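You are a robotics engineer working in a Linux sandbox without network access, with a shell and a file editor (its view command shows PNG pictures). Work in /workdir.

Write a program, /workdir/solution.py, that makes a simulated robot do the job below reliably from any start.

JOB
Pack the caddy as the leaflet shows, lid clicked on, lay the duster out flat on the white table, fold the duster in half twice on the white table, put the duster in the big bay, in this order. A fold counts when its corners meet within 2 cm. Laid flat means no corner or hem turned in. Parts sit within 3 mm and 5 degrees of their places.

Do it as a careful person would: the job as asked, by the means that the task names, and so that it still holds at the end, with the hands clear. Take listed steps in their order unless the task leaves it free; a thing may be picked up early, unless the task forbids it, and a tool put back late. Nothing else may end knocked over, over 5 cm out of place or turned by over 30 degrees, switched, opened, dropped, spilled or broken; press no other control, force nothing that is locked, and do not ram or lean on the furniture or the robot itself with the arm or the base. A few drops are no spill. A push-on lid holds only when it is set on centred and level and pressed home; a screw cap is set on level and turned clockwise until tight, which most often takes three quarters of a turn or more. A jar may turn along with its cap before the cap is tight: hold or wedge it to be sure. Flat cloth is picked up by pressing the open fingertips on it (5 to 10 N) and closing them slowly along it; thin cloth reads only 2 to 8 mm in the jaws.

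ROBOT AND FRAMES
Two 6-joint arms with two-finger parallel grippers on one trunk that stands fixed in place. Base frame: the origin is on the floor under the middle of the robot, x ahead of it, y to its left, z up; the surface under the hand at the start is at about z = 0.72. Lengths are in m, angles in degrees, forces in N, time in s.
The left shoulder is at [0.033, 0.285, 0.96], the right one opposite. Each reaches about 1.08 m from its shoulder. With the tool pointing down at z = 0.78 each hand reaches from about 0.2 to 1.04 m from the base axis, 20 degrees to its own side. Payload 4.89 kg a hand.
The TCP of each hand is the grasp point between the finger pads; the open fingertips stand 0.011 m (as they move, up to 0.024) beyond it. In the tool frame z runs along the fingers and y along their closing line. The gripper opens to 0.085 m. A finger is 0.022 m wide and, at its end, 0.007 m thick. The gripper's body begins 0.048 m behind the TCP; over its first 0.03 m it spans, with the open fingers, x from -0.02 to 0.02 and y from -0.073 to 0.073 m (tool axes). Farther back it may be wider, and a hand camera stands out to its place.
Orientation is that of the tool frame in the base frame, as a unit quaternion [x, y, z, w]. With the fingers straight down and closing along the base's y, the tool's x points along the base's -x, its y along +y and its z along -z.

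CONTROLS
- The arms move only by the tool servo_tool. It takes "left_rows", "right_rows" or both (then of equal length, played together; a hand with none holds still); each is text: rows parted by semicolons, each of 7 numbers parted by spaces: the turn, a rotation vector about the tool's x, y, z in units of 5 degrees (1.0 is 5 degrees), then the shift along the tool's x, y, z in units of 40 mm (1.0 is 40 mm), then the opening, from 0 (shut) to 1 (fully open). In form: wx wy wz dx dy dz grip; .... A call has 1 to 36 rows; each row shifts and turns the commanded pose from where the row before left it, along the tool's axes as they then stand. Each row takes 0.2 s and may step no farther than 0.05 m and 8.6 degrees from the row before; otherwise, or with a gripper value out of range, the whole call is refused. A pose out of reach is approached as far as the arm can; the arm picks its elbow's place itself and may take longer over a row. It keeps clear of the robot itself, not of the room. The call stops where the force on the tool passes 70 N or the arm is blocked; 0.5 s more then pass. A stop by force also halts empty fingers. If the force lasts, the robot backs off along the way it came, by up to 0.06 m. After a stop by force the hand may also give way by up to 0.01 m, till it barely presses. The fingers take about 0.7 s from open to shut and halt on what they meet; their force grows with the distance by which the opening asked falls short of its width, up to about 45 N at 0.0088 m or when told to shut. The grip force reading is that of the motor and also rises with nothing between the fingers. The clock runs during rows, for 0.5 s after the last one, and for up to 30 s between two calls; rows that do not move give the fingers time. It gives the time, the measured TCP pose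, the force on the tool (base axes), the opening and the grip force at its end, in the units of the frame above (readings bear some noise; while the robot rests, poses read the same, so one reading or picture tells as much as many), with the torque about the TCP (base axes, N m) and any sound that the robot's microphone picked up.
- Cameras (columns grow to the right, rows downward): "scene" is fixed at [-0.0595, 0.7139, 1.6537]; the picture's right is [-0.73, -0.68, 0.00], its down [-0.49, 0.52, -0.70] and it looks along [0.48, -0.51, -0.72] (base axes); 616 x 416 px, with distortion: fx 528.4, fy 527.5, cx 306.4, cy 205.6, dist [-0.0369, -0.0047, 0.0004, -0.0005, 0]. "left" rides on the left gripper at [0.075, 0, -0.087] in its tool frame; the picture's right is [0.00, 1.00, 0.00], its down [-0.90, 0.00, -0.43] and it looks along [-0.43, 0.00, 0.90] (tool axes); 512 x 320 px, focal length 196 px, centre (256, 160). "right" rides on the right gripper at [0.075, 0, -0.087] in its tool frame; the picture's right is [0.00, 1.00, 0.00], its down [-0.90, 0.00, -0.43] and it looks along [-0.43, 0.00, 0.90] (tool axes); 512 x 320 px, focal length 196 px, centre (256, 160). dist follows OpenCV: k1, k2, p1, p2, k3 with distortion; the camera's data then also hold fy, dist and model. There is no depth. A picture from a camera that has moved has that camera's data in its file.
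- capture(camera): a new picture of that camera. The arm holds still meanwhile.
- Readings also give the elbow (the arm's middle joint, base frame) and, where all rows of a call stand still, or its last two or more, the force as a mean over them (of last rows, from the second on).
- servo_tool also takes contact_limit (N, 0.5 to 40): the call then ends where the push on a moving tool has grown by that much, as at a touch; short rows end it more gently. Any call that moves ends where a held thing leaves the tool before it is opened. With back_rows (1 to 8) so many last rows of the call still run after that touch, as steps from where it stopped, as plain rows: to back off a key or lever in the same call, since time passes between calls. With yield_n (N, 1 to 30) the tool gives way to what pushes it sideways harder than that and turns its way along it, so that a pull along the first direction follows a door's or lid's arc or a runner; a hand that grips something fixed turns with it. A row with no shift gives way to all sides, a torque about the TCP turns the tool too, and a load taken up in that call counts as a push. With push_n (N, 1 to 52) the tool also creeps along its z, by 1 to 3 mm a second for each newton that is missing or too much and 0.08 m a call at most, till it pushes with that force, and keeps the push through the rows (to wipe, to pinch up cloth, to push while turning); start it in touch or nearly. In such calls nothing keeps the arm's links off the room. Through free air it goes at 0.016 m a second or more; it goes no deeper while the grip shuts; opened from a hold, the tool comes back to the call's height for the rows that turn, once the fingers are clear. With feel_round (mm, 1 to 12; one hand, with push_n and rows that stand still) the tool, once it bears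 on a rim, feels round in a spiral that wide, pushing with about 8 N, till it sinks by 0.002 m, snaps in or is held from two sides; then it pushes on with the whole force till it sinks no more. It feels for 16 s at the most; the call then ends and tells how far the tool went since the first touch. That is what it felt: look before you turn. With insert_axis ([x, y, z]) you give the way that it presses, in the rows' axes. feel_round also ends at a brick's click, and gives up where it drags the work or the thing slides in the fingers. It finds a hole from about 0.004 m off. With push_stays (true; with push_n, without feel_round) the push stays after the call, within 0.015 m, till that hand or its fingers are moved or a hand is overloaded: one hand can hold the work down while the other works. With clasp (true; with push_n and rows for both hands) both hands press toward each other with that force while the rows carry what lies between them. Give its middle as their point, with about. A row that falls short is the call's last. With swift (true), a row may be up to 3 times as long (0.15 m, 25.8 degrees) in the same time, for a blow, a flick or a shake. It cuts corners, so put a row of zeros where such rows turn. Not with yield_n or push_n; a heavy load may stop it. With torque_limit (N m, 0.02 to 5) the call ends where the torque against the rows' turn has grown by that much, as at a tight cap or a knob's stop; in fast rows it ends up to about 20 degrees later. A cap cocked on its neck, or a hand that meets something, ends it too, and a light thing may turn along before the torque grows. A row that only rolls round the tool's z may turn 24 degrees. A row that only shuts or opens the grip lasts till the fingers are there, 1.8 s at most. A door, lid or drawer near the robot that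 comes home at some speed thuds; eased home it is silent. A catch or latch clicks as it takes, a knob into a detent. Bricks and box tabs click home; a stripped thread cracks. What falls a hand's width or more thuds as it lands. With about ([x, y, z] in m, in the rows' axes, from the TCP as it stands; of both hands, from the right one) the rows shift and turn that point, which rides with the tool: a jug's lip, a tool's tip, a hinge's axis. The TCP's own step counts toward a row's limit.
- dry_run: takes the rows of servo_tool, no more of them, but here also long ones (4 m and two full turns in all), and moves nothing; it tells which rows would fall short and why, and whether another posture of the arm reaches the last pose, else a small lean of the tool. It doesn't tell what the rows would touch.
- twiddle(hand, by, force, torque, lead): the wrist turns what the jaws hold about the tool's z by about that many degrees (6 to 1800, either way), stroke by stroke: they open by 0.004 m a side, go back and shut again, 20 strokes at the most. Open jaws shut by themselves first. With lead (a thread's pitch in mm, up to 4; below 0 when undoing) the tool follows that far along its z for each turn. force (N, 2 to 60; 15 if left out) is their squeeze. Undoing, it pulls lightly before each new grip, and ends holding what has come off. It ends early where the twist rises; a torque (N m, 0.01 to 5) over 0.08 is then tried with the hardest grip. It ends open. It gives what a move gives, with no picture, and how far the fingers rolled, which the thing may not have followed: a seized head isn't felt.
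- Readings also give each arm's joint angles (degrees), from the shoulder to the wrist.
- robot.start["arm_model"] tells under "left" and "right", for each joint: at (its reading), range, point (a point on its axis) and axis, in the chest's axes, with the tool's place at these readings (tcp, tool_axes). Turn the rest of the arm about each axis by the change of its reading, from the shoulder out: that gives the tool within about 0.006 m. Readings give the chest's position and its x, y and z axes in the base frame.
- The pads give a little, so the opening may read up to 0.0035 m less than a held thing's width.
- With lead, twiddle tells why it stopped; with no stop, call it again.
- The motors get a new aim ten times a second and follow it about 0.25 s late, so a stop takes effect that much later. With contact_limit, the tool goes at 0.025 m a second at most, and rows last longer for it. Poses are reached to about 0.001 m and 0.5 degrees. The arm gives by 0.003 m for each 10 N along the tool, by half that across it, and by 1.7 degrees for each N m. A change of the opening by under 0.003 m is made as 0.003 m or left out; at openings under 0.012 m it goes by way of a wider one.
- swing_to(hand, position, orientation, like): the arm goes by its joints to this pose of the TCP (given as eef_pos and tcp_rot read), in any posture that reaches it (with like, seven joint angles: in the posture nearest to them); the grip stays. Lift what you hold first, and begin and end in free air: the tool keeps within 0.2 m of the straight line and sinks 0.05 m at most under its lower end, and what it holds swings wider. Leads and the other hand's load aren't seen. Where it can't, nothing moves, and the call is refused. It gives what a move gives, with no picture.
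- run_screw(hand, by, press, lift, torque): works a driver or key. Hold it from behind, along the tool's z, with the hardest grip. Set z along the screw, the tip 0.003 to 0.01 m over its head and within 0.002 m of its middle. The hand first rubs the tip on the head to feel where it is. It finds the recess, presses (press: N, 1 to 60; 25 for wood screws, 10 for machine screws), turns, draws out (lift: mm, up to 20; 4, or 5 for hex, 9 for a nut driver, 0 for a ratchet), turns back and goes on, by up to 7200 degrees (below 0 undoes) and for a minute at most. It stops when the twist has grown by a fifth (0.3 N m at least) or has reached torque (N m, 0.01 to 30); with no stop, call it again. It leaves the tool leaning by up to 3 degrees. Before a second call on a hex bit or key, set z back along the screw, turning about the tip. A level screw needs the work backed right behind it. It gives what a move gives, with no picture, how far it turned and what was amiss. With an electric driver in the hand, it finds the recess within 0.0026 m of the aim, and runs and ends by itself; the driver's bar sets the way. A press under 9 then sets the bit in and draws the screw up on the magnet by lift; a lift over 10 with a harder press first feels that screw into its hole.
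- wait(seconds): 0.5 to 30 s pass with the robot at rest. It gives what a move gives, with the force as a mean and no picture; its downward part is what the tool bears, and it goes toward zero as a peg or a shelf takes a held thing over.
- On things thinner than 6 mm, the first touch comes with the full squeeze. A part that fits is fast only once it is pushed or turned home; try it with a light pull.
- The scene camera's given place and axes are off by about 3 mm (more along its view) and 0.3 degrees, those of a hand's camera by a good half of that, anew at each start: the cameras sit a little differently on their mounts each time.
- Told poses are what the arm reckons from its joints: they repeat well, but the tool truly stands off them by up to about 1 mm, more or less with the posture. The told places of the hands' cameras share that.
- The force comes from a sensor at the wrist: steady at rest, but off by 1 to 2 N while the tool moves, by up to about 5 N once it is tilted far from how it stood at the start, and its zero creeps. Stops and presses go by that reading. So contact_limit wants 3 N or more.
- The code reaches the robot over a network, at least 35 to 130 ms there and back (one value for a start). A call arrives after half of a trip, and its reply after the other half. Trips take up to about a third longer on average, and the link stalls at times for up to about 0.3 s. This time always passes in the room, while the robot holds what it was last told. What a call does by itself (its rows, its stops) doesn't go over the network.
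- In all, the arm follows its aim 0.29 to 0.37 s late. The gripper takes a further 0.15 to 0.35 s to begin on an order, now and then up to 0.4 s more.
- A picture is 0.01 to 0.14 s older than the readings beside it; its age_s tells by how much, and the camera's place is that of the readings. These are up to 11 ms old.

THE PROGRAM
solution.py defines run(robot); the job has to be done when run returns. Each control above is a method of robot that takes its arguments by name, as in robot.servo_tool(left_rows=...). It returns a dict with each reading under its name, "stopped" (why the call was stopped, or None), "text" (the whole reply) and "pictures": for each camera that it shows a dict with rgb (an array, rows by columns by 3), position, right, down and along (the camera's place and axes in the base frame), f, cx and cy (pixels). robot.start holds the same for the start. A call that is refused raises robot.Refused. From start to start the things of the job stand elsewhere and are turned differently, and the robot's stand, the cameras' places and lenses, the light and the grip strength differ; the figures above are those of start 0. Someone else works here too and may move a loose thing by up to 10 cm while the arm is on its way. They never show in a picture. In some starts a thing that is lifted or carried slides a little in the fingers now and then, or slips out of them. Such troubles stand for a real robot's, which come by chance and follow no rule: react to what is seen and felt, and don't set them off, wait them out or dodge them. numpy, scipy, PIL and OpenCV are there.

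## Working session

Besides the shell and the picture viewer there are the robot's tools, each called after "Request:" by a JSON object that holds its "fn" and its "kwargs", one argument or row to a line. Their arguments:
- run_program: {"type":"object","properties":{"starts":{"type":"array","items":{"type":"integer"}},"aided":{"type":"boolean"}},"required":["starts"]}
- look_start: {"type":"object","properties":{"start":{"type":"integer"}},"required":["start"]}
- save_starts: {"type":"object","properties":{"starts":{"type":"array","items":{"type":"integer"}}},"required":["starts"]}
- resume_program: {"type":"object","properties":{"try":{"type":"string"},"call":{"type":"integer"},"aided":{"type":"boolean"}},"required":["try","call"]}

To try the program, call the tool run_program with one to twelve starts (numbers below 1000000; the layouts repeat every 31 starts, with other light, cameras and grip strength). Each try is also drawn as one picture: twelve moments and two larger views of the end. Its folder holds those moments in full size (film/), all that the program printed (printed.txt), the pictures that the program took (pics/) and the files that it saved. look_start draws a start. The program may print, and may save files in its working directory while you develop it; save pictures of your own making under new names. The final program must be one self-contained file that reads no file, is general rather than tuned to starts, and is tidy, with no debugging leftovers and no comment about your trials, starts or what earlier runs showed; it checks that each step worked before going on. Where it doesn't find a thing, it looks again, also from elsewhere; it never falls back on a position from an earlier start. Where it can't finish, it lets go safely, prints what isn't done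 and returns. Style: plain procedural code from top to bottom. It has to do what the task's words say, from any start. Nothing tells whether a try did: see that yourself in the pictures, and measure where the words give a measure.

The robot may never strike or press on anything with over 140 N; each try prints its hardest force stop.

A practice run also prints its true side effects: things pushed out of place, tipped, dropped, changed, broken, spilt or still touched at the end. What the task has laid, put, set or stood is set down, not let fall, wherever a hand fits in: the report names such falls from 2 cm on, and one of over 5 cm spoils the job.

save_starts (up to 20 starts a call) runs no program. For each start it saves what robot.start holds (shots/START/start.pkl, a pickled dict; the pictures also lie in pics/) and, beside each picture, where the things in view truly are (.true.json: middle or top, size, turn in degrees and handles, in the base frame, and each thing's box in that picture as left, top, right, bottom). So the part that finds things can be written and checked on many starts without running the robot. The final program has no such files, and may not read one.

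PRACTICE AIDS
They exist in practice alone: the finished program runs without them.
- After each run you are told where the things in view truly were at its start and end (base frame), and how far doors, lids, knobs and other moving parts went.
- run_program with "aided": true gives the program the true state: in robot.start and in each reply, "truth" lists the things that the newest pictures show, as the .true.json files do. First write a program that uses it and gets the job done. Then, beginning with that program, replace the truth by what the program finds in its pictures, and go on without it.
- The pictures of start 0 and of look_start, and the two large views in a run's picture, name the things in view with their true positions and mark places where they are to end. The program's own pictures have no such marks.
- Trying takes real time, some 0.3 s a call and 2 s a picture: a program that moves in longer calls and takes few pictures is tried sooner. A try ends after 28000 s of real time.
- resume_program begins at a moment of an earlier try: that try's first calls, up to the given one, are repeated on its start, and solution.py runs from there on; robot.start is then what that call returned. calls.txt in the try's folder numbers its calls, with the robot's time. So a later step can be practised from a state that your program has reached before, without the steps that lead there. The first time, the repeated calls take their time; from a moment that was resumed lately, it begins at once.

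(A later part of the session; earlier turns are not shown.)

```bash
cd /workdir; cat src/g_folds.py
```

```text
# ---------------------------------------------------------------- folding over from the table's edge
# The strip is slid till its end overhangs the near edge. There one finger gets under both layers,
# so that they are taken without a crease, and the end is rolled over onto the far one.

SCOOP_GAP, SCOOP_LEAN = 0.07, 30.0
SCOOP_INSET, SCOOP_BITE = 0.05, 0.022
OVERHANG = 0.016
SCOOP_PATH = [(0.04, -0.026), (0.005, -0.026), (0.005, 0.006)]


def finger_pose(point, lean, gap, side, yaw=-90.0):
    """A hand that leans along its closing line, with the inner edge of its rear (-1) or front (1) fingertip at a point."""
    p = pose(point, point[2], yaw, lean * toward(yaw + 90))
    p[:3] -= axes(p) @ [0.0, side * gap / 2, tip_length(gap)]
    return p


def scooping(hand, y, beyond, above, gap=SCOOP_GAP):
    """A hand that leans ahead, with the lower fingertip this far beyond the table's near edge and above its top."""
    return finger_pose([now["edge"] - beyond, y, TABLE_Z + above], -SIDE[hand] * SCOOP_LEAN, gap, SIDE[hand], SIDE[hand] * 90)


def way_down(hand, y):
    """The poses that bring a hand down beside the table's near edge."""
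    beside = scooping(hand, y, *SCOOP_PATH[0])
    return [at_height(beside, 0.92), raised(beside, 0.05), beside]


def scooping_line(robot, hand, choices):
    """The first y of these at which a hand can get under what overhangs the table's edge, or None."""
    routes = ((y, way_down(hand, y) + [scooping(hand, y, 0.0, 0.005, 0.0)]) for y in choices)
    return next((y for y, route in routes if arms_can(robot, approach({})[:2] + [{hand: p} for p in route])), None)


def scoop(robot, hand, y, layers):
    """From beside the table, lift one finger under the cloth that overhangs, and shut the other on it.

    Tells whether the jaws hold all the layers, uncrumpled; if not, the hand has let go and drawn back."""
    go(robot, {hand: [scooping(hand, y, *station) for station in SCOOP_PATH[1:]]}, speed=0.06, rest=1)
    if layers == 4: snap(robot, hand); say("under")  # dev
    gaps = np.linspace(SCOOP_GAP, 0.0, 13)
    shutting = [scooping(hand, y, *SCOOP_PATH[-1], gap) for gap in gaps]
    play(robot, {hand: list(zip(shutting, [*gaps[1:], 0.0]))})
    set_jaws(robot, [hand], 0.0)
    log("SCOOP", layers, width(hand)); snap(robot, hand)  # dev
    if 0.0006 + 0.0005 * layers < width(hand) < 0.002 + 0.001 * layers:
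        return True
    play(robot, {hand: list(zip(shutting[::-1], [*gaps[-2::-1], SCOOP_GAP]))})
    go(robot, {hand: [scooping(hand, y, 0.04, SCOOP_PATH[-1][1]), way_down(hand, y)[0]]}, 0.02, speed=0.1)
    return False


def shove(robot, place, across, legs):
    """Press two fingertips on the folded duster, either side of a place, and slide it over the table by these shifts and turns."""
    half_turn = sum(spin for _, spin in legs) / 2
    p = tips_pose(place, TABLE_Z + 0.008, wrap(heading(across) + half_turn - 115, 180) + 25 - half_turn, (0.0, 0.0), SCOOP_GAP)
    go(robot, routes_of(approach({"right": p})), 0.02, opening=SCOOP_GAP)
    press_evenly(robot, "right", p, dict(pleat_grip(place, across, SCOOP_GAP), push=6))
    for shift, spin in legs:
        shares = np.linspace(0.0, 1.0, math.ceil(max(length(shift) / 0.012, abs(spin) / 6)) + 2)[1:]
        play(robot, {"right": [(where("right") + pose(shift, 0.0, spin) * share, SCOOP_GAP) for share in shares]}, push_n=6, push_stays=True)
    go(robot, {"right": raised(where("right"), 0.05)}, 0.03)


def last_fold(sheet):
    """The middle of the sheet's last fold, and the way that it faces."""
    sides = np.roll(sheet["corners"], -1, axis=0) - sheet["corners"]
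    i = np.argmin([leftward(unit(side)) @ now["spine"] for side in sides])
    return sheet["corners"][i] + sides[i] / 2, -leftward(unit(sides[i] - sides[i - 2]))


def turn_to(robot, sheet, facing, pivot, middle):
    """Slide the folded duster to a pivot, turn it there till its last fold faces a heading, and slide its middle to a place.

    It is turned too far and back again, which takes the twist out of the cloth between the fingertips."""
    out = last_fold(sheet)[1]
    spin = wrap(facing - heading(out))
    beyond = float(np.clip(spin / 4, -12, 12))
    legs = [(pivot - sheet["middle"], 0.0), (np.zeros(2), spin + beyond), (middle - pivot, 0.0), (np.zeros(2), -beyond)]
    shove(robot, sheet["middle"], leftward(out), legs)
    now["spine"], now["open"], now["duster"] = toward(facing), spun(now["open"], spin), middle


def feel_edge(robot, y):
    """Note where the table's near edge is, by a light touch."""
    beside = scooping("right", y, 0.02, -0.012)
    go(robot, {"right": [at_height(beside, 0.92), raised(beside, 0.04), beside]}, opening=SCOOP_GAP, rest=1)
    if not move(robot, {"right": shifted(beside, [0.04, 0.0])}, speed=0.015, contact_limit=3):
        raise Trouble("the table's edge is not to be felt")
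    now["edge"] += where("right")[0] - beside[0] - 0.02
    log("EDGE", now["edge"] - TRUTH.get("white table", {"top": [0, 0]})["top"][0] + 0.304)  # dev
    go(robot, {"right": [scooping("right", y, 0.015, above) for above in (-0.012, 0.08)]}, 0.02)


def ends_of(sheet):
    """The near and the far end of a strip that lies along x, each as its right and its left corner."""
    by_x = sheet["corners"][np.argsort(sheet["corners"][:, 0])]
    return [end[np.argsort(end[:, 1])] for end in (by_x[:2], by_x[2:])]


def slide_over_edge(robot):
    """Draw the strip toward the robot till its end overhangs. Gives its two open corners."""
    for leeway in (1.0, 1.0, 1.0, 1.5, 2.0):
        near, far = ends_of(measure_sheet(robot, 1))
        way = unit(far[1] - near[1])
        lacking = far[1, 0] - DUSTER_SIDE * way[0] - (now["edge"] - OVERHANG)
        log("OVER", length(far[1] - near[1]), lacking, heading(way))  # dev
        if abs(lacking) < 0.004 * leeway and abs(heading(way)) < 3 * leeway:
            return near[1], far[1]
        place = far[1] - way * (DUSTER_SIDE - 0.075) - leftward(way) * DUSTER_SIDE / 4
        shove(robot, place, leftward(way), [([-lacking - 0.08 * way[1], 0.16 * way[1]], -heading(way))])
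        now["duster"] = np.array([now["edge"] + 0.145, far[:, 1].mean()])
    raise Trouble("the duster would not lie at the table's edge")


def scoop_strip(robot):
    """Take the strip's near end in the right hand. Gives the y of the grip and the two open corners."""
    for _ in range(3):
        near, far = slide_over_edge(robot)
        y = near[1] - SCOOP_INSET
        go(robot, {"right": way_down("right", y)}, opening=SCOOP_GAP, rest=1)
        log("NEAR", near, K()[np.argsort(K()[:, 0])[:2]])  # dev
        near = corner_near(snap(robot, "right"), np.array([now["edge"] - 0.008, near[1]]), (toward(180), toward(90)))
        log("NEAR", near)  # dev
        if scoop(robot, "right", y, 2):
            return y, near, far
        shove(robot, now["duster"] + [0.06, 0.0], toward(90), [(np.array([0.05, 0.0]), 0.0)])
    raise Trouble("the duster's end was not caught")


def corner_near(view, corner, ways):
    """Where a corner of the duster shows in a close view, given where it is expected and the ways out across its two edges."""
    outline = duster_outline([view], corner, 0.06)
    for out, along in (ways, ways[::-1]) if outline is not None else ():
        edge = outline[(np.abs((outline - corner) @ along + 0.02) < 0.011) & (np.abs((outline - corner) @ out) < 0.02)]
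        if len(edge) > 15:
            corner = corner + out * np.median((edge - corner) @ out)
    return corner


def rolling(start, end, back, twist):
    """The poses that roll a held end over from start to above end, where the hand leans back and is turned by so much."""
    stations = ((0.04, 0.035, SCOOP_LEAN), (0.22, 0.08, 5.0), (0.48, 0.085, -30.0), (0.8, 0.055, -back), (1.0, 0.032, -back), (1.0, 0.014, -back))
    return [finger_pose([*(start + (end - start) * share), TABLE_Z + height], lean, 0.0, -1, twist * share - 90) for share, height, lean in stations]


def lean_back_at(place):
    """How far the right hand can lean back over a place."""
    return next((back for back in range(35, -11, -5) if reachable("right", finger_pose([place[0] + 0.03, place[1], TABLE_Z + 0.02], -back, 0.0, -1))), -15)


def fold_over(robot, y, near, far):
    """Lay the open corner of the held end on the far one, which is watched on the way. Gives where that lies.

    A strip that reaches too far for the hand to lean back over its end is first pulled nearer."""
    twist = 2 * heading(far - near)
    jutting = spun([SCOOP_BITE, near[1] - y], twist)
    pulls = np.outer([0.0, 0.025, 0.045, 0.065, 0.085], toward(170 + twist / 2))
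    pull = next((pull for pull in pulls if lean_back_at(far + pull - jutting) >= 30), pulls[-1])
    start, far = np.array([now["edge"] - 0.005, y]) + pull, far + pull
    back = lean_back_at(far - jutting)
    if pull.any():
        carry_through(robot, [{"right": finger_pose([*start, TABLE_Z + 0.014], SCOOP_LEAN, 0.0, -1)}], 0.06)
    say("pull")  # dev
    carry_through(robot, [{"right": p} for p in rolling(start, far - jutting, back, twist)[:4]], 0.08)
    log("FAR", far, K()[np.argsort(K()[:, 2])[:2]])  # dev
    far = corner_near(snap(robot, "right"), far - [0.004, 0.0], (toward(twist / 2), toward(90 + twist / 2)))
    end = far - jutting
    log("FAR", far, pull, back, twist)  # dev
    carry_through(robot, [{"right": p} for p in rolling(start, end, back, twist)[4:]], 0.06, 0.008)
    snap(robot, "right"); say("land")  # dev
    gaps, low = np.linspace(0.0, 0.024, 5), 0.0115 + 0.031 * max(0.0, -math.radians(back))
    leaving = [finger_pose([*(end + toward(twist) * ahead), TABLE_Z + height], -back, gap, 1, twist - 90) for ahead, height, gap in
               [(0.001, low, gap) for gap in gaps] + [(0.029, low, gaps[-1]), (0.038, 0.06, gaps[-1])]]
    play(robot, {"right": list(zip(leaving, [*gaps[1:], gaps[-1]]))})
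    go(robot, {"right": leaving[-2:]}, 0.02, speed=0.06)
    snap(robot, "right"); say("left")  # dev
    with_either_hand(robot, stroke_flat, stroke_over(end, toward(twist), 0.058))
    say("smooth")  # dev
    now["spine"], now["open"], now["duster"] = toward(180), toward(45), far - 0.083
    return far


def turn_down_ear(robot):
    """The corner that no hand held may have stayed behind on top: stroke it over to its place. Gives the sheet."""
    sheet = measure_sheet(robot, 2)
    for further in (0.0, 0.02):
        if not rumpled(now["view"], sheet["outline"]):
            break
        (_, near_left), (far_right, far_left) = ends_of(sheet)
        tip = far_left + 0.42 * (far_right - far_left) + 0.4 * (near_left - far_left)
        out = unit(far_right - tip)
        for ahead in (-0.008, 0.034):
            with_either_hand(robot, stroke_flat, stroke_over(tip + out * (ahead + further), out))
        say("ear")  # dev
        sheet = measure_sheet(robot, 2)
    return sheet


def make_sure_of_fold(sheet, folds):
    """A fold that misses its mark leaves the outline too large or notched, or the top layer rumpled."""
    wanted = np.array([0.5, 0.5, 1.0, 1.0] if folds == 1 else [0.5] * 4) * DUSTER_SIDE - 0.0015
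    log("CHECK", folds, np.sort(sheet["sides"]) - wanted, sheet["corner gaps"], sheet["hem gaps"]); meet("fold%d" % folds, False); rumpled(now["view"], sheet["outline"])  # dev
    if GO_ON and np.abs(np.sort(sheet["sides"]) - wanted).max() < 0.012 * folds and (folds == 2 or now["rough"] < 250): return sheet  # dev
    if (np.abs(np.sort(sheet["sides"]) - wanted).max() > 0.0085 or sheet["corner gaps"].max() > 0.011 or sheet["hem gaps"].max() > 0.0045
            or rumpled(now["view"], sheet["outline"])):
        raise Trouble("the corners did not meet in fold %d" % folds)
    return sheet


def fold_again(robot, sheet):
    """Fold the strip in half and give it as it then lies. Where the robot stands too near to the table for a scoop, it takes a pleat."""
    y = scooping_line(robot, "right", now["spot"][1] + np.array([0.03, 0.08, 0.11]))
    turn_to(robot, sheet, -90.0, now["spot"], np.array([now["spot"][0], now["spot"][1] if y is None else y - 0.03]))
    if y is None:
        return fold_in_half(robot, measure_sheet(robot, 1), 2)
    feel_edge(robot, y)
    far = fold_over(robot, *scoop_strip(robot))
    sheet = turn_down_ear(robot)
    beyond, bottom = np.sort(np.linalg.norm(sheet["corners"][np.argsort(-sheet["corners"][:, 1])[:2]] - far, axis=1))
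    log("LANDED", beyond, bottom)  # dev
    if GO_ON: return sheet  # dev
    if beyond > 0.015 or bottom > DUSTER_SIDE / 2 + 0.005:
        raise Trouble("the corners did not meet in fold 2")
    return sheet


# ---------------------------------------------------------------- into the bay
# Each station of the route gives a distance back from where the corners are let go, a height and a lean.
# While the duster hangs, the lean bends its corners back the other way than the scoop did.

CORNER_OVERHANG, BAY_REACH = 0.03, 0.085
BAY_ROUTE = [(0.24, 0.27, 0.0), (0.235, 0.235, -52.0), (0.13, 0.125, -45.0), (0.045, 0.044, -40.0), (0.0, 0.025, -40.0)]


def corner_over_edge(robot, sheet, y):
    """Turn the folded duster till its four corners point at the robot, and slide them over the table's edge. Gives their y."""
    for _ in range(3):
        i = np.argmax(sheet["corners"] @ now["open"])
        out = unit(unit(sheet["corners"][i] - sheet["corners"][i - 1]) + unit(sheet["corners"][i] - sheet["corners"][i - 3]))
        spin, reach = wrap(180 - heading(out)), (sheet["corners"][i] - sheet["middle"]) @ out + 0.003
        now["duster"] = np.array([now["edge"] - CORNER_OVERHANG + reach, y])
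        shift = now["duster"] - sheet["middle"]
        log("CORNER", spin, shift, sheet["corners"][i], K().mean(0))  # dev
        if abs(spin) < 8 and abs(shift[0]) < 0.005 and abs(shift[1]) < 0.02:
            return sheet["corners"][i, 1]
        shove(robot, sheet["middle"], leftward(out), [(np.zeros(2), spin * 1.04), (shift, 0.0)])
        say("edge")  # dev
        sheet, now["open"] = measure_sheet(robot, 2), toward(180)
    raise Trouble("the duster would not lie at the table's edge")


def scoop_corners(robot, sheet, line):
    """Take the four corners of the folded duster in one hand."""
    for _ in range(3):
        y = corner_over_edge(robot, sheet, line)
        go(robot, routes_of(approach({})[:2]), 0.03)
        go(robot, {PACKER: way_down(PACKER, y)}, opening=SCOOP_GAP, rest=1)
        snap(robot, PACKER); say("ready")  # dev
        if scoop(robot, PACKER, y, 4):
            return
        shove(robot, now["duster"] + [0.02, 0.0], toward(90), [(np.array([0.05, 0.0]), 0.0)])
        now["duster"] = now["duster"] + [0.05, 0.0]
        sheet = make_sure_of_fold(measure_sheet(robot, 2), 2)
    raise Trouble("the duster's corners were not caught")


def way_to_bay(robot, goal, yaw):
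    """The poses that lift the held corners and bring them to a goal, leaning as far as the arm can. Gives the last lean too."""
    held = tips(PACKER)[:2]
    lifting = [finger_pose([held[0] + ahead, held[1], TABLE_Z + height], lean, 0.0, 1, 90.0)
               for ahead, height, lean in ((0.0, 0.04, -SCOOP_LEAN), (0.1, 0.27, 0.0))]
    for share in (1.0, 0.75, 0.5):
        landing = [finger_pose([*(goal - toward(yaw + 90) * back), TABLE_Z + height], lean * share, 0.0, 1, yaw) for back, height, lean in BAY_ROUTE]
        stations = [{PACKER: leaned_to_reach(PACKER, p)} for p in lifting + landing]
        if reachable(PACKER, shifted(landing[-1], toward(yaw + 90) * 0.05)) and arms_can(robot, stations):
            break
    return stations, BAY_ROUTE[-1][2] * share


def put_in_bay(robot, sheet):
    """Scoop the folded duster up by its four corners, draw it down across the bay from corner to corner, and stroke the corners flat."""
    caddy = now["places"]["caddy"]
    line = scooping_line(robot, PACKER, caddy[1] - np.array([0.35, 0.3, 0.4]))
    if line is None:
        return pinch_into_bay(robot, sheet)
    scoop_corners(robot, sheet, line)
    say("scoop")  # dev
    yaw, way = caddy[2] + 45, toward(caddy[2] + 135)
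    goal = in_base(caddy, BAY_MIDDLE) + way * BAY_REACH
    stations, lean = way_to_bay(robot, goal, yaw)
    carry_through(robot, stations[:3], 0.1)
    say("hang"); snap(robot, PACKER); log("LEAN", lean)  # dev
    carry_through(robot, stations[3:], 0.08, 0.008)
    say("land"); snap(robot, PACKER)  # dev
    gaps = np.linspace(0.0, 0.028, 5)
    leaving = [finger_pose([*goal, TABLE_Z + BAY_ROUTE[-1][1]], lean, gap, 1, yaw) for gap in gaps]
    play(robot, {PACKER: list(zip(leaving, [*gaps[1:], gaps[-1]]))})
    go(robot, {PACKER: [leaving[-1] + [*way * ahead, up, 0, 0, 0] for ahead, up in ((0.022, 0.008), (0.045, 0.06))]}, 0.02, speed=0.06)
    snap(robot, PACKER); say("off")  # dev
    upright = level_pose(PACKER, goal, FLOOR_Z + 0.01, yaw, 0.0)
    if upright is not None:
        stroke_flat(robot, PACKER, upright, dict(stroke_over(goal + way * 0.002, way, 0.046), floor=FLOOR_Z + 0.002))
    say("pat")  # dev


def pinch_into_bay(robot, sheet):
    """Turn the folded duster on the table, take it by its last fold, and trail it over the wall into the bay."""
    caddy = now["places"]["caddy"]
    bay, way = in_base(caddy, BAY_MIDDLE), toward(caddy[2] + 90)
    start = bay + way * ((now["spot"] - bay) @ way + 0.05)
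    turn_to(robot, sheet, heading(way), start, start)
    sheet = measure_sheet(robot, 2)
    meet("turned", False)  # dev
    corners = sheet["corners"]
    middles = (corners + np.roll(corners, -1, axis=0)) / 2
    i = np.argmax(middles @ way)
    out = -leftward(unit(corners[i - 3] - corners[i]))
    grip = edge_grip(middles[i], out, 4, 0.01, 0.06)
    goal = bay + way * ((grip["at"] - sheet["middle"]) @ out + 0.012)
    run, wall = (goal - grip["at"]) @ way, (goal - bay) @ way + 0.1
    route = [(0.3, run * 0.3 - 0.02, 0.02), (1.0, run - 0.06, 0.055), (1.0, wall - 0.045, 0.055), (1.0, 0.045, 0.03)]
    lay = take_hold(robot, [plan_lay({PACKER: grip}, heading(way) - heading(out), way, goal, route, floor=FLOOR_Z, into=["caddy"])])
    log_halves("pinch", lay, 2)  # dev
    carry_through(robot, stations_of(lay), 0.09, 0.008)
    snap(robot, PACKER); log_halves("land", lay, 2)  # dev
    let_go(robot, dict(lay, stroke=0.078))
    log_halves("end", lay, 2)  # dev


def make_sure_of_bay(robot):
    """The duster has to lie between the bay's walls, and still as a neat square."""
    caddy = now["places"]["caddy"]
    bay = in_base(caddy, BAY_MIDDLE)
    view = overhead(robot, bay, 0.3, -90.0, 12.0, PACKER)
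    outline = duster_outline([view], bay, 0.2, FLOOR_Z + 0.01)
    if outline is None:
        raise Trouble("the duster did not get into the bay")
    sheet, now["duster"] = fit_sheet(outline), outline.mean(0)
    log("BAY", sheet["sides"] - DUSTER_SIDE / 2, sheet["corner gaps"], sheet["hem gaps"], np.abs(spun(outline - bay, -caddy[2])).max(0)); rumpled(view, outline, FLOOR_Z + 0.01); meet("bay")  # dev
    if (np.any(np.abs(spun(outline - bay, -caddy[2])) > np.array(BAY_SIZE) / 2 + 0.01) or sheet["corner gaps"].max() > 0.018
            or np.abs(sheet["sides"] - DUSTER_SIDE / 2).max() > 0.025 or rumpled(view, outline, FLOOR_Z + 0.01)):
        raise Trouble("the duster does not lie neatly in the bay")
    log("DONE", now["clock"]); print("done", now["clock"])  # dev
    if AGAIN: raise Trouble("again")  # dev


def lift_to_spot(robot, place):
    """Pinch up the duster at a place on or beside the caddy, and lay it down on the work spot."""
    caddy, lays = now["places"]["caddy"], []
    way = toward(caddy[2] - 90)
    floor = (FLOOR_Z if abs((place - caddy[:2]) @ way) < CADDY_SIZE[1] / 2 else TABLE_Z) + 0.006
    route = [(0.0, 0.0, 0.2), (0.0, 0.0, 0.41), (0.5, 0.1, 0.41), (1.0, 0.2, 0.36), (1.0, 0.13, 0.2)]
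    for aside in [np.zeros(2)] + [0.04 * toward(degrees) for degrees in range(0, 360, 90)]:
        for further in (0.12, 0.04, -0.04, -0.12):
            grip = dict(pleat_grip(place + aside, -way, 0.05), floor=floor)
            lays.append(plan_lay({PACKER: grip}, 0.0, way, now["spot"] + way * further, route, into=["caddy"]))
    hang_and_lay(robot, take_hold(robot, [dict(lay, cost=cost + now["chance"].uniform(0, 6)) for cost, lay in enumerate(lays) if lay]))
    now["open"] = np.zeros(2)


def fetch_back(robot):
    """Bring a duster that lies by the caddy, or at the table's edge, back to the work spot."""
    caddy = now["places"]["caddy"]
    spot = in_base(caddy, [0.0, -0.12])
    outline = duster_outline([overhead(robot, spot, 0.42, -90.0, 0.0, PACKER)], spot, 0.3)
    if outline is not None and outline[:, 1].mean() > caddy[1] - 0.24:
        return lift_to_spot(robot, outline.mean(0))
    outline = look_at_duster(robot)
    if outline[:, 0].min() < now["edge"] + 0.01:
        place = outline.mean(0)
        shove(robot, place, toward(90), [(np.array([max(0.08, now["spot"][0] - place[0]), 0.0]), 0.0)])
        now["duster"] = now["spot"]
```

```bash
cd /workdir; cat src/h_run.py; cat src/a_motion.py; cat dev/lab.py
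```

```text
# ---------------------------------------------------------------- the job

def stow_duster(robot):
    """Lay out the duster, fold it twice and put it in the bay. A step that fails starts all that over, while there is time."""
    for attempt in range(ATTEMPTS):
        try:
            if attempt:
                fetch_back(robot)
            sheet = lay_out_flat(robot)
            meet("flat", False)  # dev
            sheet = make_sure_of_fold(fold_in_half(robot, sheet, 1), 1)
            sheet = make_sure_of_fold(fold_again(robot, sheet), 2)
            put_in_bay(robot, sheet)
            return make_sure_of_bay(robot)
        except Trouble as trouble:
            log("TROUBLE", trouble); meet("trouble", False)  # dev
            drop_everything(robot)
            if attempt == ATTEMPTS - 1 or now["clock"] > PATIENCE - 250:
                raise trouble


def withdraw(robot):
    """Lower whatever is still held till it touches, let it go, and take both hands away."""
    for hand in HANDS:
        if now["opening"][hand] < 0.001 < width(hand):
            move(robot, {hand: leaned_to_reach(hand, at_height(where(hand), TABLE_Z + 0.02))}, contact_limit=4)
            set_jaws(robot, [hand], min(FULL_OPEN, width(hand) + 0.012))
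    move(robot, {hand: [leaned_to_reach(hand, at_height(where(hand), max(0.95, where(hand)[2]))), rest_pose(hand)] for hand in HANDS})


def run(robot):
    begin(robot)
    undone = "The caddy is not packed, and the duster is not folded and put away"
    try:
        pack_caddy(robot)
        undone = "The duster is not folded and put away"
        find_work_spot(robot)
        stow_duster(robot)
    except (Trouble, robot.Refused) as trouble:
        print("%s: %s." % (undone, trouble))
    withdraw(robot)
"""Pack the polishing caddy, then lay out the duster, fold it twice and put it in the big bay."""
import math

import cv2
import numpy as np
from scipy import ndimage
from scipy.optimize import least_squares
from scipy.spatial.transform import Rotation

HANDS = ("left", "right")
SIDE = {"left": 1.0, "right": -1.0}
TABLE_Z = 0.72
FULL_OPEN = 0.085
CAMERA_ON_TOOL = np.array([0.075, 0.0, -0.087])

# What the program knows: the newest readings, what each hand was last told, and what it has seen.
now = {}


class Trouble(Exception):
    """A step that could not be done."""


# ---------------------------------------------------------------- geometry
# A pose is [x, y, z, yaw, lean x, lean y]: the TCP, the turn about the fingers' axis (0: closing
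# along the base's y), and the degrees by which the fingers point ahead and to the left of down.

def unit(v):
    v = np.asarray(v, float)
    return v / max(np.linalg.norm(v), 1e-12)


def length(v):
    return float(np.linalg.norm(v))


def heading(v):
    return math.degrees(math.atan2(v[1], v[0]))


def toward(degrees):
    return np.array([math.cos(math.radians(degrees)), math.sin(math.radians(degrees))])


def leftward(v):
    return np.array([-v[1], v[0]])


def wrap(angle, period=360.0):
    return (angle + period / 2) % period - period / 2


def turn(vector_in_degrees):
    return Rotation.from_rotvec(vector_in_degrees, degrees=True).as_matrix()


def pose(xy, z, yaw=0.0, lean=(0.0, 0.0)):
    return np.array([xy[0], xy[1], z, yaw, lean[0], lean[1]], float)


def raised(p, by):
    return p + [0, 0, by, 0, 0, 0]


def at_height(p, z):
    return raised(p, z - p[2])


def shifted(p, by):
    return p + [by[0], by[1], 0, 0, 0, 0]


def spun(v, degrees):
    v, (c, s) = np.asarray(v, float), toward(degrees)
    return np.stack([c * v[..., 0] - s * v[..., 1], s * v[..., 0] + c * v[..., 1]], -1)


def axes(p):
    return turn([p[5], -p[4], 0]) @ turn([0, 0, p[3]]) @ np.diag([-1.0, 1.0, -1.0])


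def pose_from_axes(position, frame, near_yaw):
    z = frame[:, 2]
    lean = unit(z[:2]) * math.degrees(math.atan2(length(z[:2]), -z[2]))
    upright = turn([lean[1], -lean[0], 0]).T @ frame
    return pose(position, position[2], near_yaw + wrap(heading(-upright[:, 0]) - near_yaw), lean)


def tip_length(width):
    """How far the fingertips stand beyond the TCP at an opening; they swing on an arc."""
    return math.sqrt(0.057 ** 2 - (width / 2 - 0.006) ** 2) - 0.0327


def tips_pose(xy, z, yaw, lean, gap):
    """The pose that puts the lowest edge of the fingertips at height z over xy."""
    p = pose(xy, z, yaw, lean)
    frame = axes(p)
    p[:3] -= frame[:, 2] * tip_length(gap)
    return raised(p, 0.011 * abs(frame[2, 0]) + (gap / 2 + 0.007) * abs(frame[2, 1]))


def arm_stretch(hand, p):
    """For a pose: how far the wrist is from the shoulder, and the angle of the last joint."""
    frame = axes(p)
    wrist = p[:3] - 0.242 * frame[:, 2] - now["shoulder"][hand]
    offset = math.degrees(math.asin(min(1.0, 0.134 / length(wrist[:2]))))
    ahead = toward(heading(wrist) + SIDE[hand] * offset)
    across = np.append(leftward(ahead), 0.0)
    link = unit(np.cross(frame[:, 2], across))
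    inner = wrist - 0.1 * link
    roll = math.degrees(math.atan2(-link @ frame[:, 1], -link @ frame[:, 0]))
    rough = p[3] - heading(ahead)
    return math.hypot(inner[:2] @ ahead, inner[2]), rough + wrap(roll - rough)


def reachable(hand, p):
    stretch, roll = arm_stretch(hand, p)
    return 0.165 < stretch < 0.805 and abs(roll) < 168


def outward(hand, p):
    return unit(p[:2] - now["shoulder"][hand][:2])


def leaned_to_reach(hand, p):
    """The pose, with the fingers pointing away from the shoulder or toward it as far as is needed to reach it."""
    way = outward(hand, p) * (1 if arm_stretch(hand, p)[0] > 0.5 else -1)
    for extra in range(0, 46, 3):
        leaned = np.concatenate([p[:4], p[4:] + extra * way])
        if 0.16 < arm_stretch(hand, leaned)[0] < 0.8:
            break
    return leaned


def level_poses(hand, xy, z, yaw, gap, lean=(0.0, 0.0), stroke=(0.0, 0.0), most=35):
    """The poses that have both fingertips level over xy and stay in reach through a stroke, the most upright first."""
    for extra in sorted(range(-most, most + 1, 5), key=abs):
        p = tips_pose(xy, z, yaw, np.array(lean) + toward(yaw) * extra, gap)
        if reachable(hand, p) and reachable(hand, shifted(p, stroke)):
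            yield p


def level_pose(*arguments):
    return next(level_poses(*arguments), None)


def rest_pose(hand):
    return pose([0.45, 0.45 if hand == "left" else -0.57], 1.08)


# ---------------------------------------------------------------- moving

def note(reply):
    now.update({key: value for key, value in reply.items() if key != "pictures"})
    now["clicks"] += sum(sound in line for line in reply.get("text", "").splitlines() if line.startswith("heard")
                         for sound in ("snap", "click"))
    return reply


def where(hand):
    frame = Rotation.from_quat(now[hand + "_tcp_rot"]).as_matrix()
    return pose_from_axes(np.array(now[hand + "_eef_pos"]), frame, now["yaw"][hand])


def tips(hand):
    p = where(hand)
    return p[:3] + axes(p)[:, 2] * tip_length(width(hand))


def width(hand):
    return now[hand + "_grip_width"]


def force(hand):
    return np.array(now[hand + "_force"])


def row_text(a, b, opening):
    frame = axes(a)
    spin = Rotation.from_matrix(frame.T @ axes(b)).as_rotvec(degrees=True) / 5
    shift = frame.T @ (b[:3] - a[:3]) / 0.04
    return " ".join("%.5f" % v for v in (*spin, *shift, min(1.0, max(0.0, opening / FULL_OPEN))))


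def play(robot, paths, **options):
    """Play, for each hand, a list of (pose, opening), one a row. Gives why it stopped, or None."""
    count = len(next(iter(paths.values())))
    last = {hand: where(hand) for hand in paths}
    for first in range(0, count, 36):
        rows = {}
        for hand, path in paths.items():
            texts = []
            for p, opening in path[first:first + 36]:
                texts.append(row_text(last[hand], p, opening))
                last[hand], now["opening"][hand] = p, opening
            rows[hand + "_rows"] = ";".join(texts)
        reply = note(robot.servo_tool(**rows, **options))
        for hand in paths:
            now["yaw"][hand] = (now["yaw"][hand] + last[hand][3]) / 2
            now["yaw"][hand] = where(hand)[3]
        if reply["stopped"]:
            return reply["stopped"]
    return None


def move(robot, routes, speed=0.22, rest=0, opening=None, **options):
    """Move the hands together through their lists of poses, with a soft start and end."""
    routes = {hand: np.vstack([where(hand), route]) for hand, route in routes.items()}
    cost = np.zeros(len(next(iter(routes.values()))) - 1)
    for route in routes.values():
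        legs = np.diff(route, axis=0)
        turning = np.abs(legs[:, 3]) + np.linalg.norm(legs[:, 4:], axis=1)
        cost = np.maximum(cost, np.maximum(np.linalg.norm(legs[:, :3], axis=1) / (0.2 * speed), turning / 8.3))
    marks = np.concatenate([[0.0], np.cumsum(cost + 1e-6)])
    strides = np.ones(max(1, math.ceil(marks[-1])))
    if marks[-1] > 2:
        strides = np.concatenate([[0.5], strides[1:], [0.5]])
    times = np.cumsum(np.concatenate([strides, np.zeros(rest)])) / strides.sum() * marks[-1]
    paths = {}
    for hand, route in routes.items():
        gap = now["opening"][hand] if opening is None else opening
        paths[hand] = [(p, gap) for p in np.stack([np.interp(times, marks, c) for c in route.T], 1)]
    return play(robot, paths, **options)


def miss(hand, p):
    """How far the hand is from a pose, with 1 degree counted as 1 mm."""
    error = where(hand) - p
    return max(length(error[:3]), length(error[3:]) / 1000)


def go(robot, routes, within=0.008, **options):
    """Move through free air and make sure that the hands got there."""
    stopped = move(robot, routes, **options)
    if stopped and "left the tool" in stopped and min(now["opening"][hand] for hand in routes) > 0.004:
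        stopped = move(robot, routes, **options)
    ends = {hand: np.atleast_2d(route)[-1] for hand, route in routes.items()}
    if not stopped and any(miss(hand, end) > within - 0.002 for hand, end in ends.items()):
        stopped = move(robot, ends, **{**options, "rest": 1})
    if stopped or any(miss(hand, end) > within for hand, end in ends.items()):
        raise Trouble("the arm did not get where it was sent" + (" (%s)" % stopped if stopped else ""))


def set_jaws(robot, hands, opening, rows=1, **options):
    paths = {}
    for hand in hands:
        gaps = np.linspace(min(width(hand), FULL_OPEN), opening, rows + 1)[1:]
        paths[hand] = [(where(hand), gap) for gap in gaps]
    return play(robot, paths, **options)


def begin(robot):
    now.clear()
    now.update({"clicks": 0, "places": {}, "feet": {}, "in holder": {"brush", "stick"}, "packed": [], "jaws off": 0.0, "felt": 0.0,
                "spine": np.zeros(2), "open": np.zeros(2), "last way": np.zeros(2), "chance": np.random.default_rng(0)})
    note(robot.start)
    now["mount"] = {hand: np.zeros(6) for hand in HANDS}
    now["yaw"] = {hand: 0.0 for hand in HANDS}
    now["opening"] = {hand: FULL_OPEN for hand in HANDS}
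    chest = np.array(robot.start["chest position"])
    now["shoulder"] = {hand: chest + [0.06, 0.42 * SIDE[hand], 0.0] for hand in HANDS}
    for hand in HANDS:
        if hand not in robot.start.get("pictures", {}): learn_tint(hand, np.uint8([[[230, 215, 200]]])); continue  # dev
        learn_tint(hand, robot.start["pictures"][hand]["rgb"])
import os
def K():
    return np.array(TRUTH.setdefault('duster', {'own_corners': np.zeros((4, 3)).tolist(), 'top_z': 0, 'lies_open': 0})['own_corners'])
def meet(tag, say=True):
    k = K()
    text = '%s %s z%s %s %s' % (tag, sorted(round(length(k[i] - k[j]) * 1000) for i in range(4) for j in range(i)), np.round(k[:, 2] * 1000 - 720).astype(int).tolist(), TRUTH['duster']['lies_open'], TRUTH['duster']['top_z'])
    log('MEET', text)
    if say: print(text)
def lab_begin(robot, caddy, holder, spot):
    begin(robot)
    now['opening'] = {h: FULL_OPEN for h in HANDS}
    for h in HANDS: now['yaw'][h] = where(h)[3]
    now['spot'] = now['duster'] = np.array(spot); now['heap'] = None; now['held'] = []; now['open sides'] = []
    now['packed'] = list(PARTS); note_caddy(np.array(caddy)); now['feet'] = {n: PARTS[n]['rest'] for n in PARTS}; now['places']['holder'] = np.array(holder)
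    grid = make_grid(np.array(caddy[:2]) + [-0.195, -0.86], np.array(caddy[:2]) + [0.41, -0.2], 0.005); now['clear'] = (grid, np.ones(grid['shape'], bool))
def pop():
    lines = open('/workdir/dev/queue.txt').read().strip().split('\n')
    open('/workdir/dev/queue.txt', 'w').write('\n'.join(lines[1:]) + '\n')
    print(lines[0]); log('PARAMS', lines[0])
    V = eval('dict(%s)' % lines[0]); globals().update({k: v for k, v in V.items() if k.isupper()})
    return V
def log_sheet(sheet):
    log("SHEET", sheet["area"] / DUSTER_SIDE ** 2, sheet["sides"], sheet["corner gaps"], sheet["hem gaps"], true_skew(sheet), np.round(K()[:, 2] * 1000 - 720))
def no_packing(robot):
    find_parts(robot, ("holder", "cork", "tin", "lid"), find_caddy(robot))
    for n in ('brush', 'stick'): now['places'].pop(n)
def log_measure(sheet, heights):
    k = K(); k = k[[np.argmin(np.linalg.norm(k[:, :2] - c, axis=1)) for c in sheet['corners']]]
    log("SHEET2", sheet["area"] / DUSTER_SIDE ** 2, sheet["sides"], sheet["corner gaps"], 'h', np.round(heights * 1000), 'true', np.round(k[:, 2] * 1000 - 720), np.round((k[:, :2] - sheet['corners']) * 1000))
def log_halves(tag, lay, layers):
    k = K(); hand = next(iter(lay['grips'])); c = np.mean([tips(h) for h in lay['grips']], 0)
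    out = spun(lay['grips'][hand]['out'], where(hand)[3] - lay['poses'][hand][3])
    if tag in ("land", "end"): out = lay["way"]
    if tag == 'pinch': now['k order'] = np.lexsort(((k[:, :2] - c[:2]) @ out, (k[:, :2] - c[:2]) @ leftward(out) * (layers == 1) > 0))
    q = k[now['k order']]
    text = '%s %s' % (tag, ' '.join('(%d %d %d)' % (round((x - c)[:2] @ out * 1000), round((x - c)[:2] @ leftward(out) * 1000), round(x[2] * 1000 - 720)) for x in q))
    log('HALVES', text)
    if now.get('say'): print('  ', text, [width(h) for h in lay['grips']])
def log_uncurl(tip):
    kind, k0, mid = now['uncurl']; i = int(np.argmin(np.linalg.norm(k0[:, :2] - tip, axis=1))); k = K(); o = unit(k0[i, :2] - mid)
    log('UNCURL', kind, i, 'z', round(k0[i, 2] * 1000 - 720), round(k[i, 2] * 1000 - 720), 'out', round((k - k0)[i, :2] @ o * 1000), 'aside', round((k - k0)[i, :2] @ leftward(o) * 1000), 'aim', round((tip - k0[i, :2]) @ o * 1000), 'top', TRUTH['duster']['top_z'])
def spread(n):
    k = K(); d = sorted(length(k[i] - k[j]) for i in range(4) for j in range(i))
    return d[1] if n == 1 else d[-1]
def say(tag):
    k = K(); log('SAY %-6s' % tag, ' '.join('(%d %d %d)' % tuple(np.round(q * 1000 - [0, 0, 720])) for q in k), 'top', TRUTH['duster']['top_z'], 'spread', round(spread(2) * 1000), now['clock'])
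LIMIT = 1e9; GO_ON = False; AGAIN = False
```

```bash
cd /workdir; sed -n 288,408p src/f_duster.py; cat src/e_duster_look.py
```

```text
    for hand in ends: snap(robot, hand)  # dev
    play(robot, {hand: sweep(hand, p, places[hand], 0.0, 0.04, 0.008) for hand, p in ends.items()})
    go(robot, {hand: leaned_to_reach(hand, raised(where(hand), 0.05)) for hand in ends}, 0.03)
    for hand in ends: snap(robot, hand)  # dev
    for hand, place in places.items():
        if 0 < span_of(lay) < 0.25:
            go(robot, {other: leaned_to_reach(other, shifted(raised(p, 0.06), unit((p - ends[hand])[:2]) * 0.1)) for other, p in ends.items()}, 0.03)
        stroke_flat(robot, hand, ends[hand], dict(stroke_over(place["at"] - place["out"] * 0.009, place["out"], lay["stroke"]), floor=lay["floor"]))


def tip_over(robot, lay):
    """Open the jaws forward and lay the pleat that stands in them down with the rear fingers."""
    ends = {hand: where(hand) for hand in lay["grips"]}
    places = {hand: {"at": tips(hand)[:2], "out": stroke_way(lay, hand), "step": 0.0} for hand in ends}
    for hand in ends: snap(robot, hand)  # dev
    play(robot, {hand: sweep(hand, p, places[hand], 0.0, 0.04, 0.008) for hand, p in ends.items()})
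    arc = [(0.0, 0.014), (0.011, 0.013), (0.02, 0.006), (0.024, -0.003)]
    go(robot, {hand: [raised(shifted(where(hand), places[hand]["out"] * ahead), up) for ahead, up in arc] for hand in ends}, 0.02, speed=0.04, rest=1)
    go(robot, {hand: leaned_to_reach(hand, raised(where(hand), 0.06)) for hand in ends}, 0.03)
    for hand in ends: snap(robot, hand)  # dev


def drop_everything(robot):
    """Lift whatever cloth is held, lay it down on the work spot, and raise the open hands."""
    holding = [hand for hand in HANDS if 0.0005 < width(hand) and now["opening"][hand] < 0.001]
    if holding:
        lifted = {hand: leaned_to_reach(hand, at_height(where(hand), max(TABLE_Z + 0.38, where(hand)[2]))) for hand in HANDS}
        way = now["spot"] + [0.12, 0.0] - np.mean([lifted[hand][:2] for hand in holding], axis=0)
        move(robot, lifted, speed=0.15)
        move(robot, {hand: leaned_to_reach(hand, shifted(where(hand), way)) if hand in holding else rest_pose(hand) for hand in HANDS}, speed=0.15)
        move(robot, {hand: leaned_to_reach(hand, at_height(shifted(where(hand), [-0.22, 0.0]), TABLE_Z + 0.04)) for hand in holding}, speed=0.15)
        now["duster"], now["open"] = now["spot"], np.zeros(2)
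    set_jaws(robot, HANDS, 0.06, 2)
    move(robot, {hand: leaned_to_reach(hand, at_height(where(hand), max(0.86, where(hand)[2]))) for hand in HANDS})


# ---------------------------------------------------------------- laying the duster out

ATTEMPTS, PATIENCE = 12, 2000


def overhead(robot, spot, height=0.5, yaw=0.0, slant=0.0, hand="right"):
    routes = {other: viewpoint(hand, spot, height, yaw, slant) if other == hand else rest_pose(other) for other in HANDS}
    go(robot, {other: [leaned_to_reach(other, at_height(where(other), max(where(other)[2], min(p[2], 0.92)))), p] for other, p in routes.items()},
       0.03, opening=FULL_OPEN, rest=2)
    return snap(robot, hand)


def find_work_spot(robot):
    """Note where the white table is clear, and the middle of a clear stretch that is as near to both arms as can be."""
    caddy = now["places"]["caddy"][:2]
    grid = make_grid(caddy + [-0.45, -1.0], caddy + [0.55, -0.13], 0.005)
    clear = np.zeros(grid["shape"], bool)
    for ahead in (-0.08, 0.16):
        colour, seen = from_above(overhead(robot, caddy + [ahead, -0.46]), grid, TABLE_Z)
        white = (np.abs(depth_and_hue(colour)[0]) < 0.13) & (colour.mean(-1) > 0.45)
        clear |= seen & (white | ndimage.binary_dilation(yellowness(colour) > 0.5, iterations=3))
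    clear = ndimage.binary_fill_holes(clear) & ~ndimage.binary_opening(~clear, iterations=2)
    now["heap"], now["clear"] = None, (grid, clear)
    for room in ((84, 88), (80, 80), (72, 72)):
        spots = grid_places(grid)[ndimage.minimum_filter(clear, room, mode="constant")]
        if len(spots):
            now["spot"] = now["duster"] = spots[np.argmin(np.linalg.norm(spots - [0.47, 0.1], axis=1))]
            line = now["spot"] - np.outer(np.arange(0.0, 0.5, 0.002), [1.0, 0.0])
            now["edge"] = np.median([line[np.argmax(grid_sample(grid, clear, line + [0.0, aside]) < 0.5), 0] for aside in (-0.15, 0.0, 0.15)])
            log("SPOT", now["edge"] - TRUTH.get("white table", {"top": [0, 0]})["top"][0] + 0.304, now["spot"], now["spot"] - TRUTH.get("white table", {"top": [0, 0]})["top"][:2], room)  # dev
            return
    raise Trouble("there is no room on the table for the duster")


def shows_whole(view, outline):
    rim = with_height(outline + 0.008 * np.array([unit(point) for point in outline - outline.mean(0)]), CLOTH_Z)
    return sample(view["free"], project(view, rim)).min() > 0.99


def look_at_duster(robot, yaw=0.0, slant=0.0, nearest=0.49):
    """The duster's outline, seen whole from above if that can be had."""
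    outline = None
    for height in (nearest, nearest + 0.03, 0.6):
        view = now["view"] = overhead(robot, now["duster"], height, yaw, slant)
        outline = duster_outline([view], now["duster"], 0.45)
        if outline is not None:
            now["duster"] = (outline.min(0) + outline.max(0)) / 2
            if shows_whole(view, outline):
                break
    if outline is None:
        raise Trouble("the duster is not to be seen")
    return outline


def corner_doubt(corner):
    """Near 0 for a clean corner of the duster; larger where it looks more like the end of a fold."""
    return abs(corner["angle"] - 90) / 20 + corner["blunt"] / 0.004 + corner["crooked"] / 0.002


def outline_grip(outline, near, out, top_only, bite=BITE):
    """A grip where a line through `near` along `out` leaves the outline."""
    aside, ahead = np.abs((outline - near) @ leftward(out)), (outline - near) @ out
    edge, farthest = [ahead[(aside < half) & (np.abs(ahead) < 0.07)].max(initial=-0.02) for half in (0.0015, 0.012)]
    return edge_grip(near + out * edge, out, 1, *((-0.01, TOP_BITE) if top_only else (farthest - edge + 0.01, bite)))


def hem_ends(outline, corner, way):
    """From a corner, the point of the outline that is farthest along one of its hems, and how good a line the two make."""
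    walk = outline[(corner["index"] + way * np.arange(min(480, len(outline) * 2 // 3))) % len(outline)]
    along = fit_line(walk[4:max(60, int(1000 * corner["hems"][way < 0]))])[1]
    forward, inward = (walk - corner["point"]) @ along, (walk - corner["point"]) @ leftward(along) * way
    worth = np.where(np.hypot(forward, inward) < DUSTER_SIDE + 0.012, forward - np.abs(inward), -1.0)
    worth += 0.5 * np.minimum.accumulate(np.minimum(0.0, inward + 0.01 + 0.08 * forward))
    best = int(np.argmax(worth))
    return walk[best], float(worth[best])


def opening_lays(outline, top_only):
    """Two-handed lays by a corner and a point as far as can be along one of its hems.

    The more open the duster lies, the more a hem of full length is worth: a short one has a turned-in end."""
    lays, corners, opened = [], outline_corners(outline), signed_area(outline) / DUSTER_SIDE ** 2
    for corner in corners:
        for side in (1, -1):
            end, worth = hem_ends(outline, corner, side)


# ---------------------------------------------------------------- seeing the duster

DUSTER_SIDE = 0.33
CLOTH_Z = TABLE_Z + 0.002


def yellowness(colour):
    """About 0 on the table and 1 on the duster."""
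    red, green, blue = np.moveaxis(colour, -1, 0)
    depth = (green - blue) / (green + blue + 0.05)
    hue = (red - green) / np.maximum(red - blue, 0.02)
    return np.clip(depth / 0.6, 0, 1) * np.clip((0.5 - hue) / 0.1, 0, 1)


def duster_outline(views, middle, half=0.36, z=CLOTH_Z, enough=0.4):
    """The duster's outline on the table as points 1 mm apart, anticlockwise; None if it does not show."""
    grid = make_grid(middle - half, middle + half, 0.001)
    least, seen = np.ones(grid["shape"], np.float32), np.zeros(grid["shape"], bool)
    for view in views:
        colour, shown = from_above(view, grid, z)
        least = np.where(shown, np.minimum(least, yellowness(colour)), least)
        seen |= shown
    mask = (cv2.GaussianBlur(least * seen, (0, 0), 1.0) > enough).astype(np.uint8)
    contours = cv2.findContours(mask, cv2.RETR_EXTERNAL, cv2.CHAIN_APPROX_NONE)[0]
    if not contours or max(map(cv2.contourArea, contours)) < 14000 * half:
        return None
    contour = max(contours, key=cv2.contourArea)
    points = ndimage.gaussian_filter1d(grid_places(grid, contour[:, 0, ::-1]), 1.5, axis=0, mode="wrap")
    points = points if signed_area(points) > 0 else points[::-1]
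    closed = np.vstack([points, points[:1]])
    run = np.concatenate([[0], np.cumsum(np.linalg.norm(np.diff(closed, axis=0), axis=1))])
    return np.stack([np.interp(np.arange(0, run[-1], 0.001), run, c) for c in closed.T], 1)


def rumpled(view, outline, z=CLOTH_Z):
    """Whether thin shadows well inside the outline tell of a corner that is turned under the top layer or over it."""
    grid = make_grid(outline.min(0) - 0.005, outline.max(0) + 0.005, 0.001)
    inside = cv2.fillPoly(np.zeros(grid["shape"], np.uint8), [np.round((outline - grid["low"]) / 0.001).astype(np.int32)[:, ::-1]], 1)
    light = np.log(from_above(view, grid, z)[0][..., :2].mean(-1) + 0.02)
    shadows = cv2.GaussianBlur(light, (0, 0), 5) - cv2.GaussianBlur(light, (0, 0), 1.3) > 0.06
    now["rough"] = int(shadows[ndimage.distance_transform_edt(inside) > 16].sum()); log("ROUGH", now["rough"])  # dev
    return shadows[ndimage.distance_transform_edt(inside) > 16].sum() > 250


def signed_area(points):
    following = np.roll(points, -1, axis=0)
    return 0.5 * float(np.sum(points[:, 0] * following[:, 1] - points[:, 1] * following[:, 0]))


def fit_line(points):
    """A line's middle, its direction from the first point to the last, and the worst misfit."""
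    middle = points.mean(0)
    direction = np.linalg.svd(points - middle, full_matrices=False)[2][0]
    direction = direction * np.sign(direction @ (points[-1] - points[0]))
    return middle, direction, float(np.abs((points - middle) @ leftward(direction)).max())


def crossing(a, along_a, b, along_b):
    return a + along_a * ((b - a) @ leftward(along_b)) / (along_a @ leftward(along_b))


def outline_corners(outline):
    """The outline's points that jut out, each with its angle, its bluntness and its two hems."""
    count = len(outline)
    before, after = np.roll(outline, 16, axis=0) - outline, np.roll(outline, -16, axis=0) - outline
    angles = np.degrees(np.arctan2(after[:, 0] * before[:, 1] - after[:, 1] * before[:, 0], (after * before).sum(1))) % 360
    corners = []
    for i in np.flatnonzero((angles == ndimage.minimum_filter1d(angles, 25, mode="wrap")) & (angles < 150)):
        sides = [outline[(i + way * np.arange(min(320, count // 2))) % count] for way in (1, -1)]
        lines = [fit_line(side[4:28]) for side in sides]
        angle = (heading(lines[1][1]) - heading(lines[0][1])) % 360
        if not 15 < angle < 160:
            continue
        tip = crossing(*lines[0][:2], *lines[1][:2])
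        hems = [next((n for n in range(20, len(side), 5) if fit_line(side[4:n])[2] > 0.0025), len(side)) / 1000 for side in sides]
        corners.append({"index": i, "point": outline[i], "tip": tip, "angle": angle, "out": -unit(lines[0][1] + lines[1][1]),
                        "blunt": float(np.linalg.norm(outline - tip, axis=1).min()), "crooked": max(lines[0][2], lines[1][2]),
                        "hems": hems, "ways": [lines[0][1], lines[1][1]]})
    return corners


def fit_sheet(outline):
    """The four-sided figure that the outline follows, and how far the cloth falls short of it."""
    box = cv2.boxPoints(cv2.minAreaRect(outline.astype(np.float32))).astype(float)
    corners = box if signed_area(box) > 0 else box[::-1]
    for band in (0.03, 0.012, 0.006):
        lines = []
        for a, b in zip(corners, np.roll(corners, -1, axis=0)):
            along, across = (outline - a) @ unit(b - a) / length(b - a), (outline - a) @ leftward(unit(b - a))
            near = (along > 0.1) & (along < 0.9) & (np.abs(across) < band)
            lines.append(fit_line(outline[near][np.argsort(along[near])])[:2] if near.sum() > 30 else (a, unit(b - a)))
        fitted = np.array([crossing(*lines[i - 1], *lines[i]) for i in range(4)])
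        if np.abs(fitted - corners).max() < 0.04:
            corners = fitted
    following = np.roll(corners, -1, axis=0)
    hems = [a + np.linspace(0.15, 0.85, 30)[:, None] * (b - a) for a, b in zip(corners, following)]
    return {"corners": corners, "middle": corners.mean(0), "sides": np.linalg.norm(following - corners, axis=1),
            "area": signed_area(outline), "outline": outline,
            "tips": np.array([outline[np.argmax(outline @ out)] + 0.003 * out for out in map(unit, corners - corners.mean(0))]),
            "corner gaps": np.array([np.linalg.norm(outline - c, axis=1).min() for c in corners]),
            "hem gaps": np.array([np.linalg.norm(outline[:, None] - hem, axis=2).min(0).max() for hem in hems])}
```

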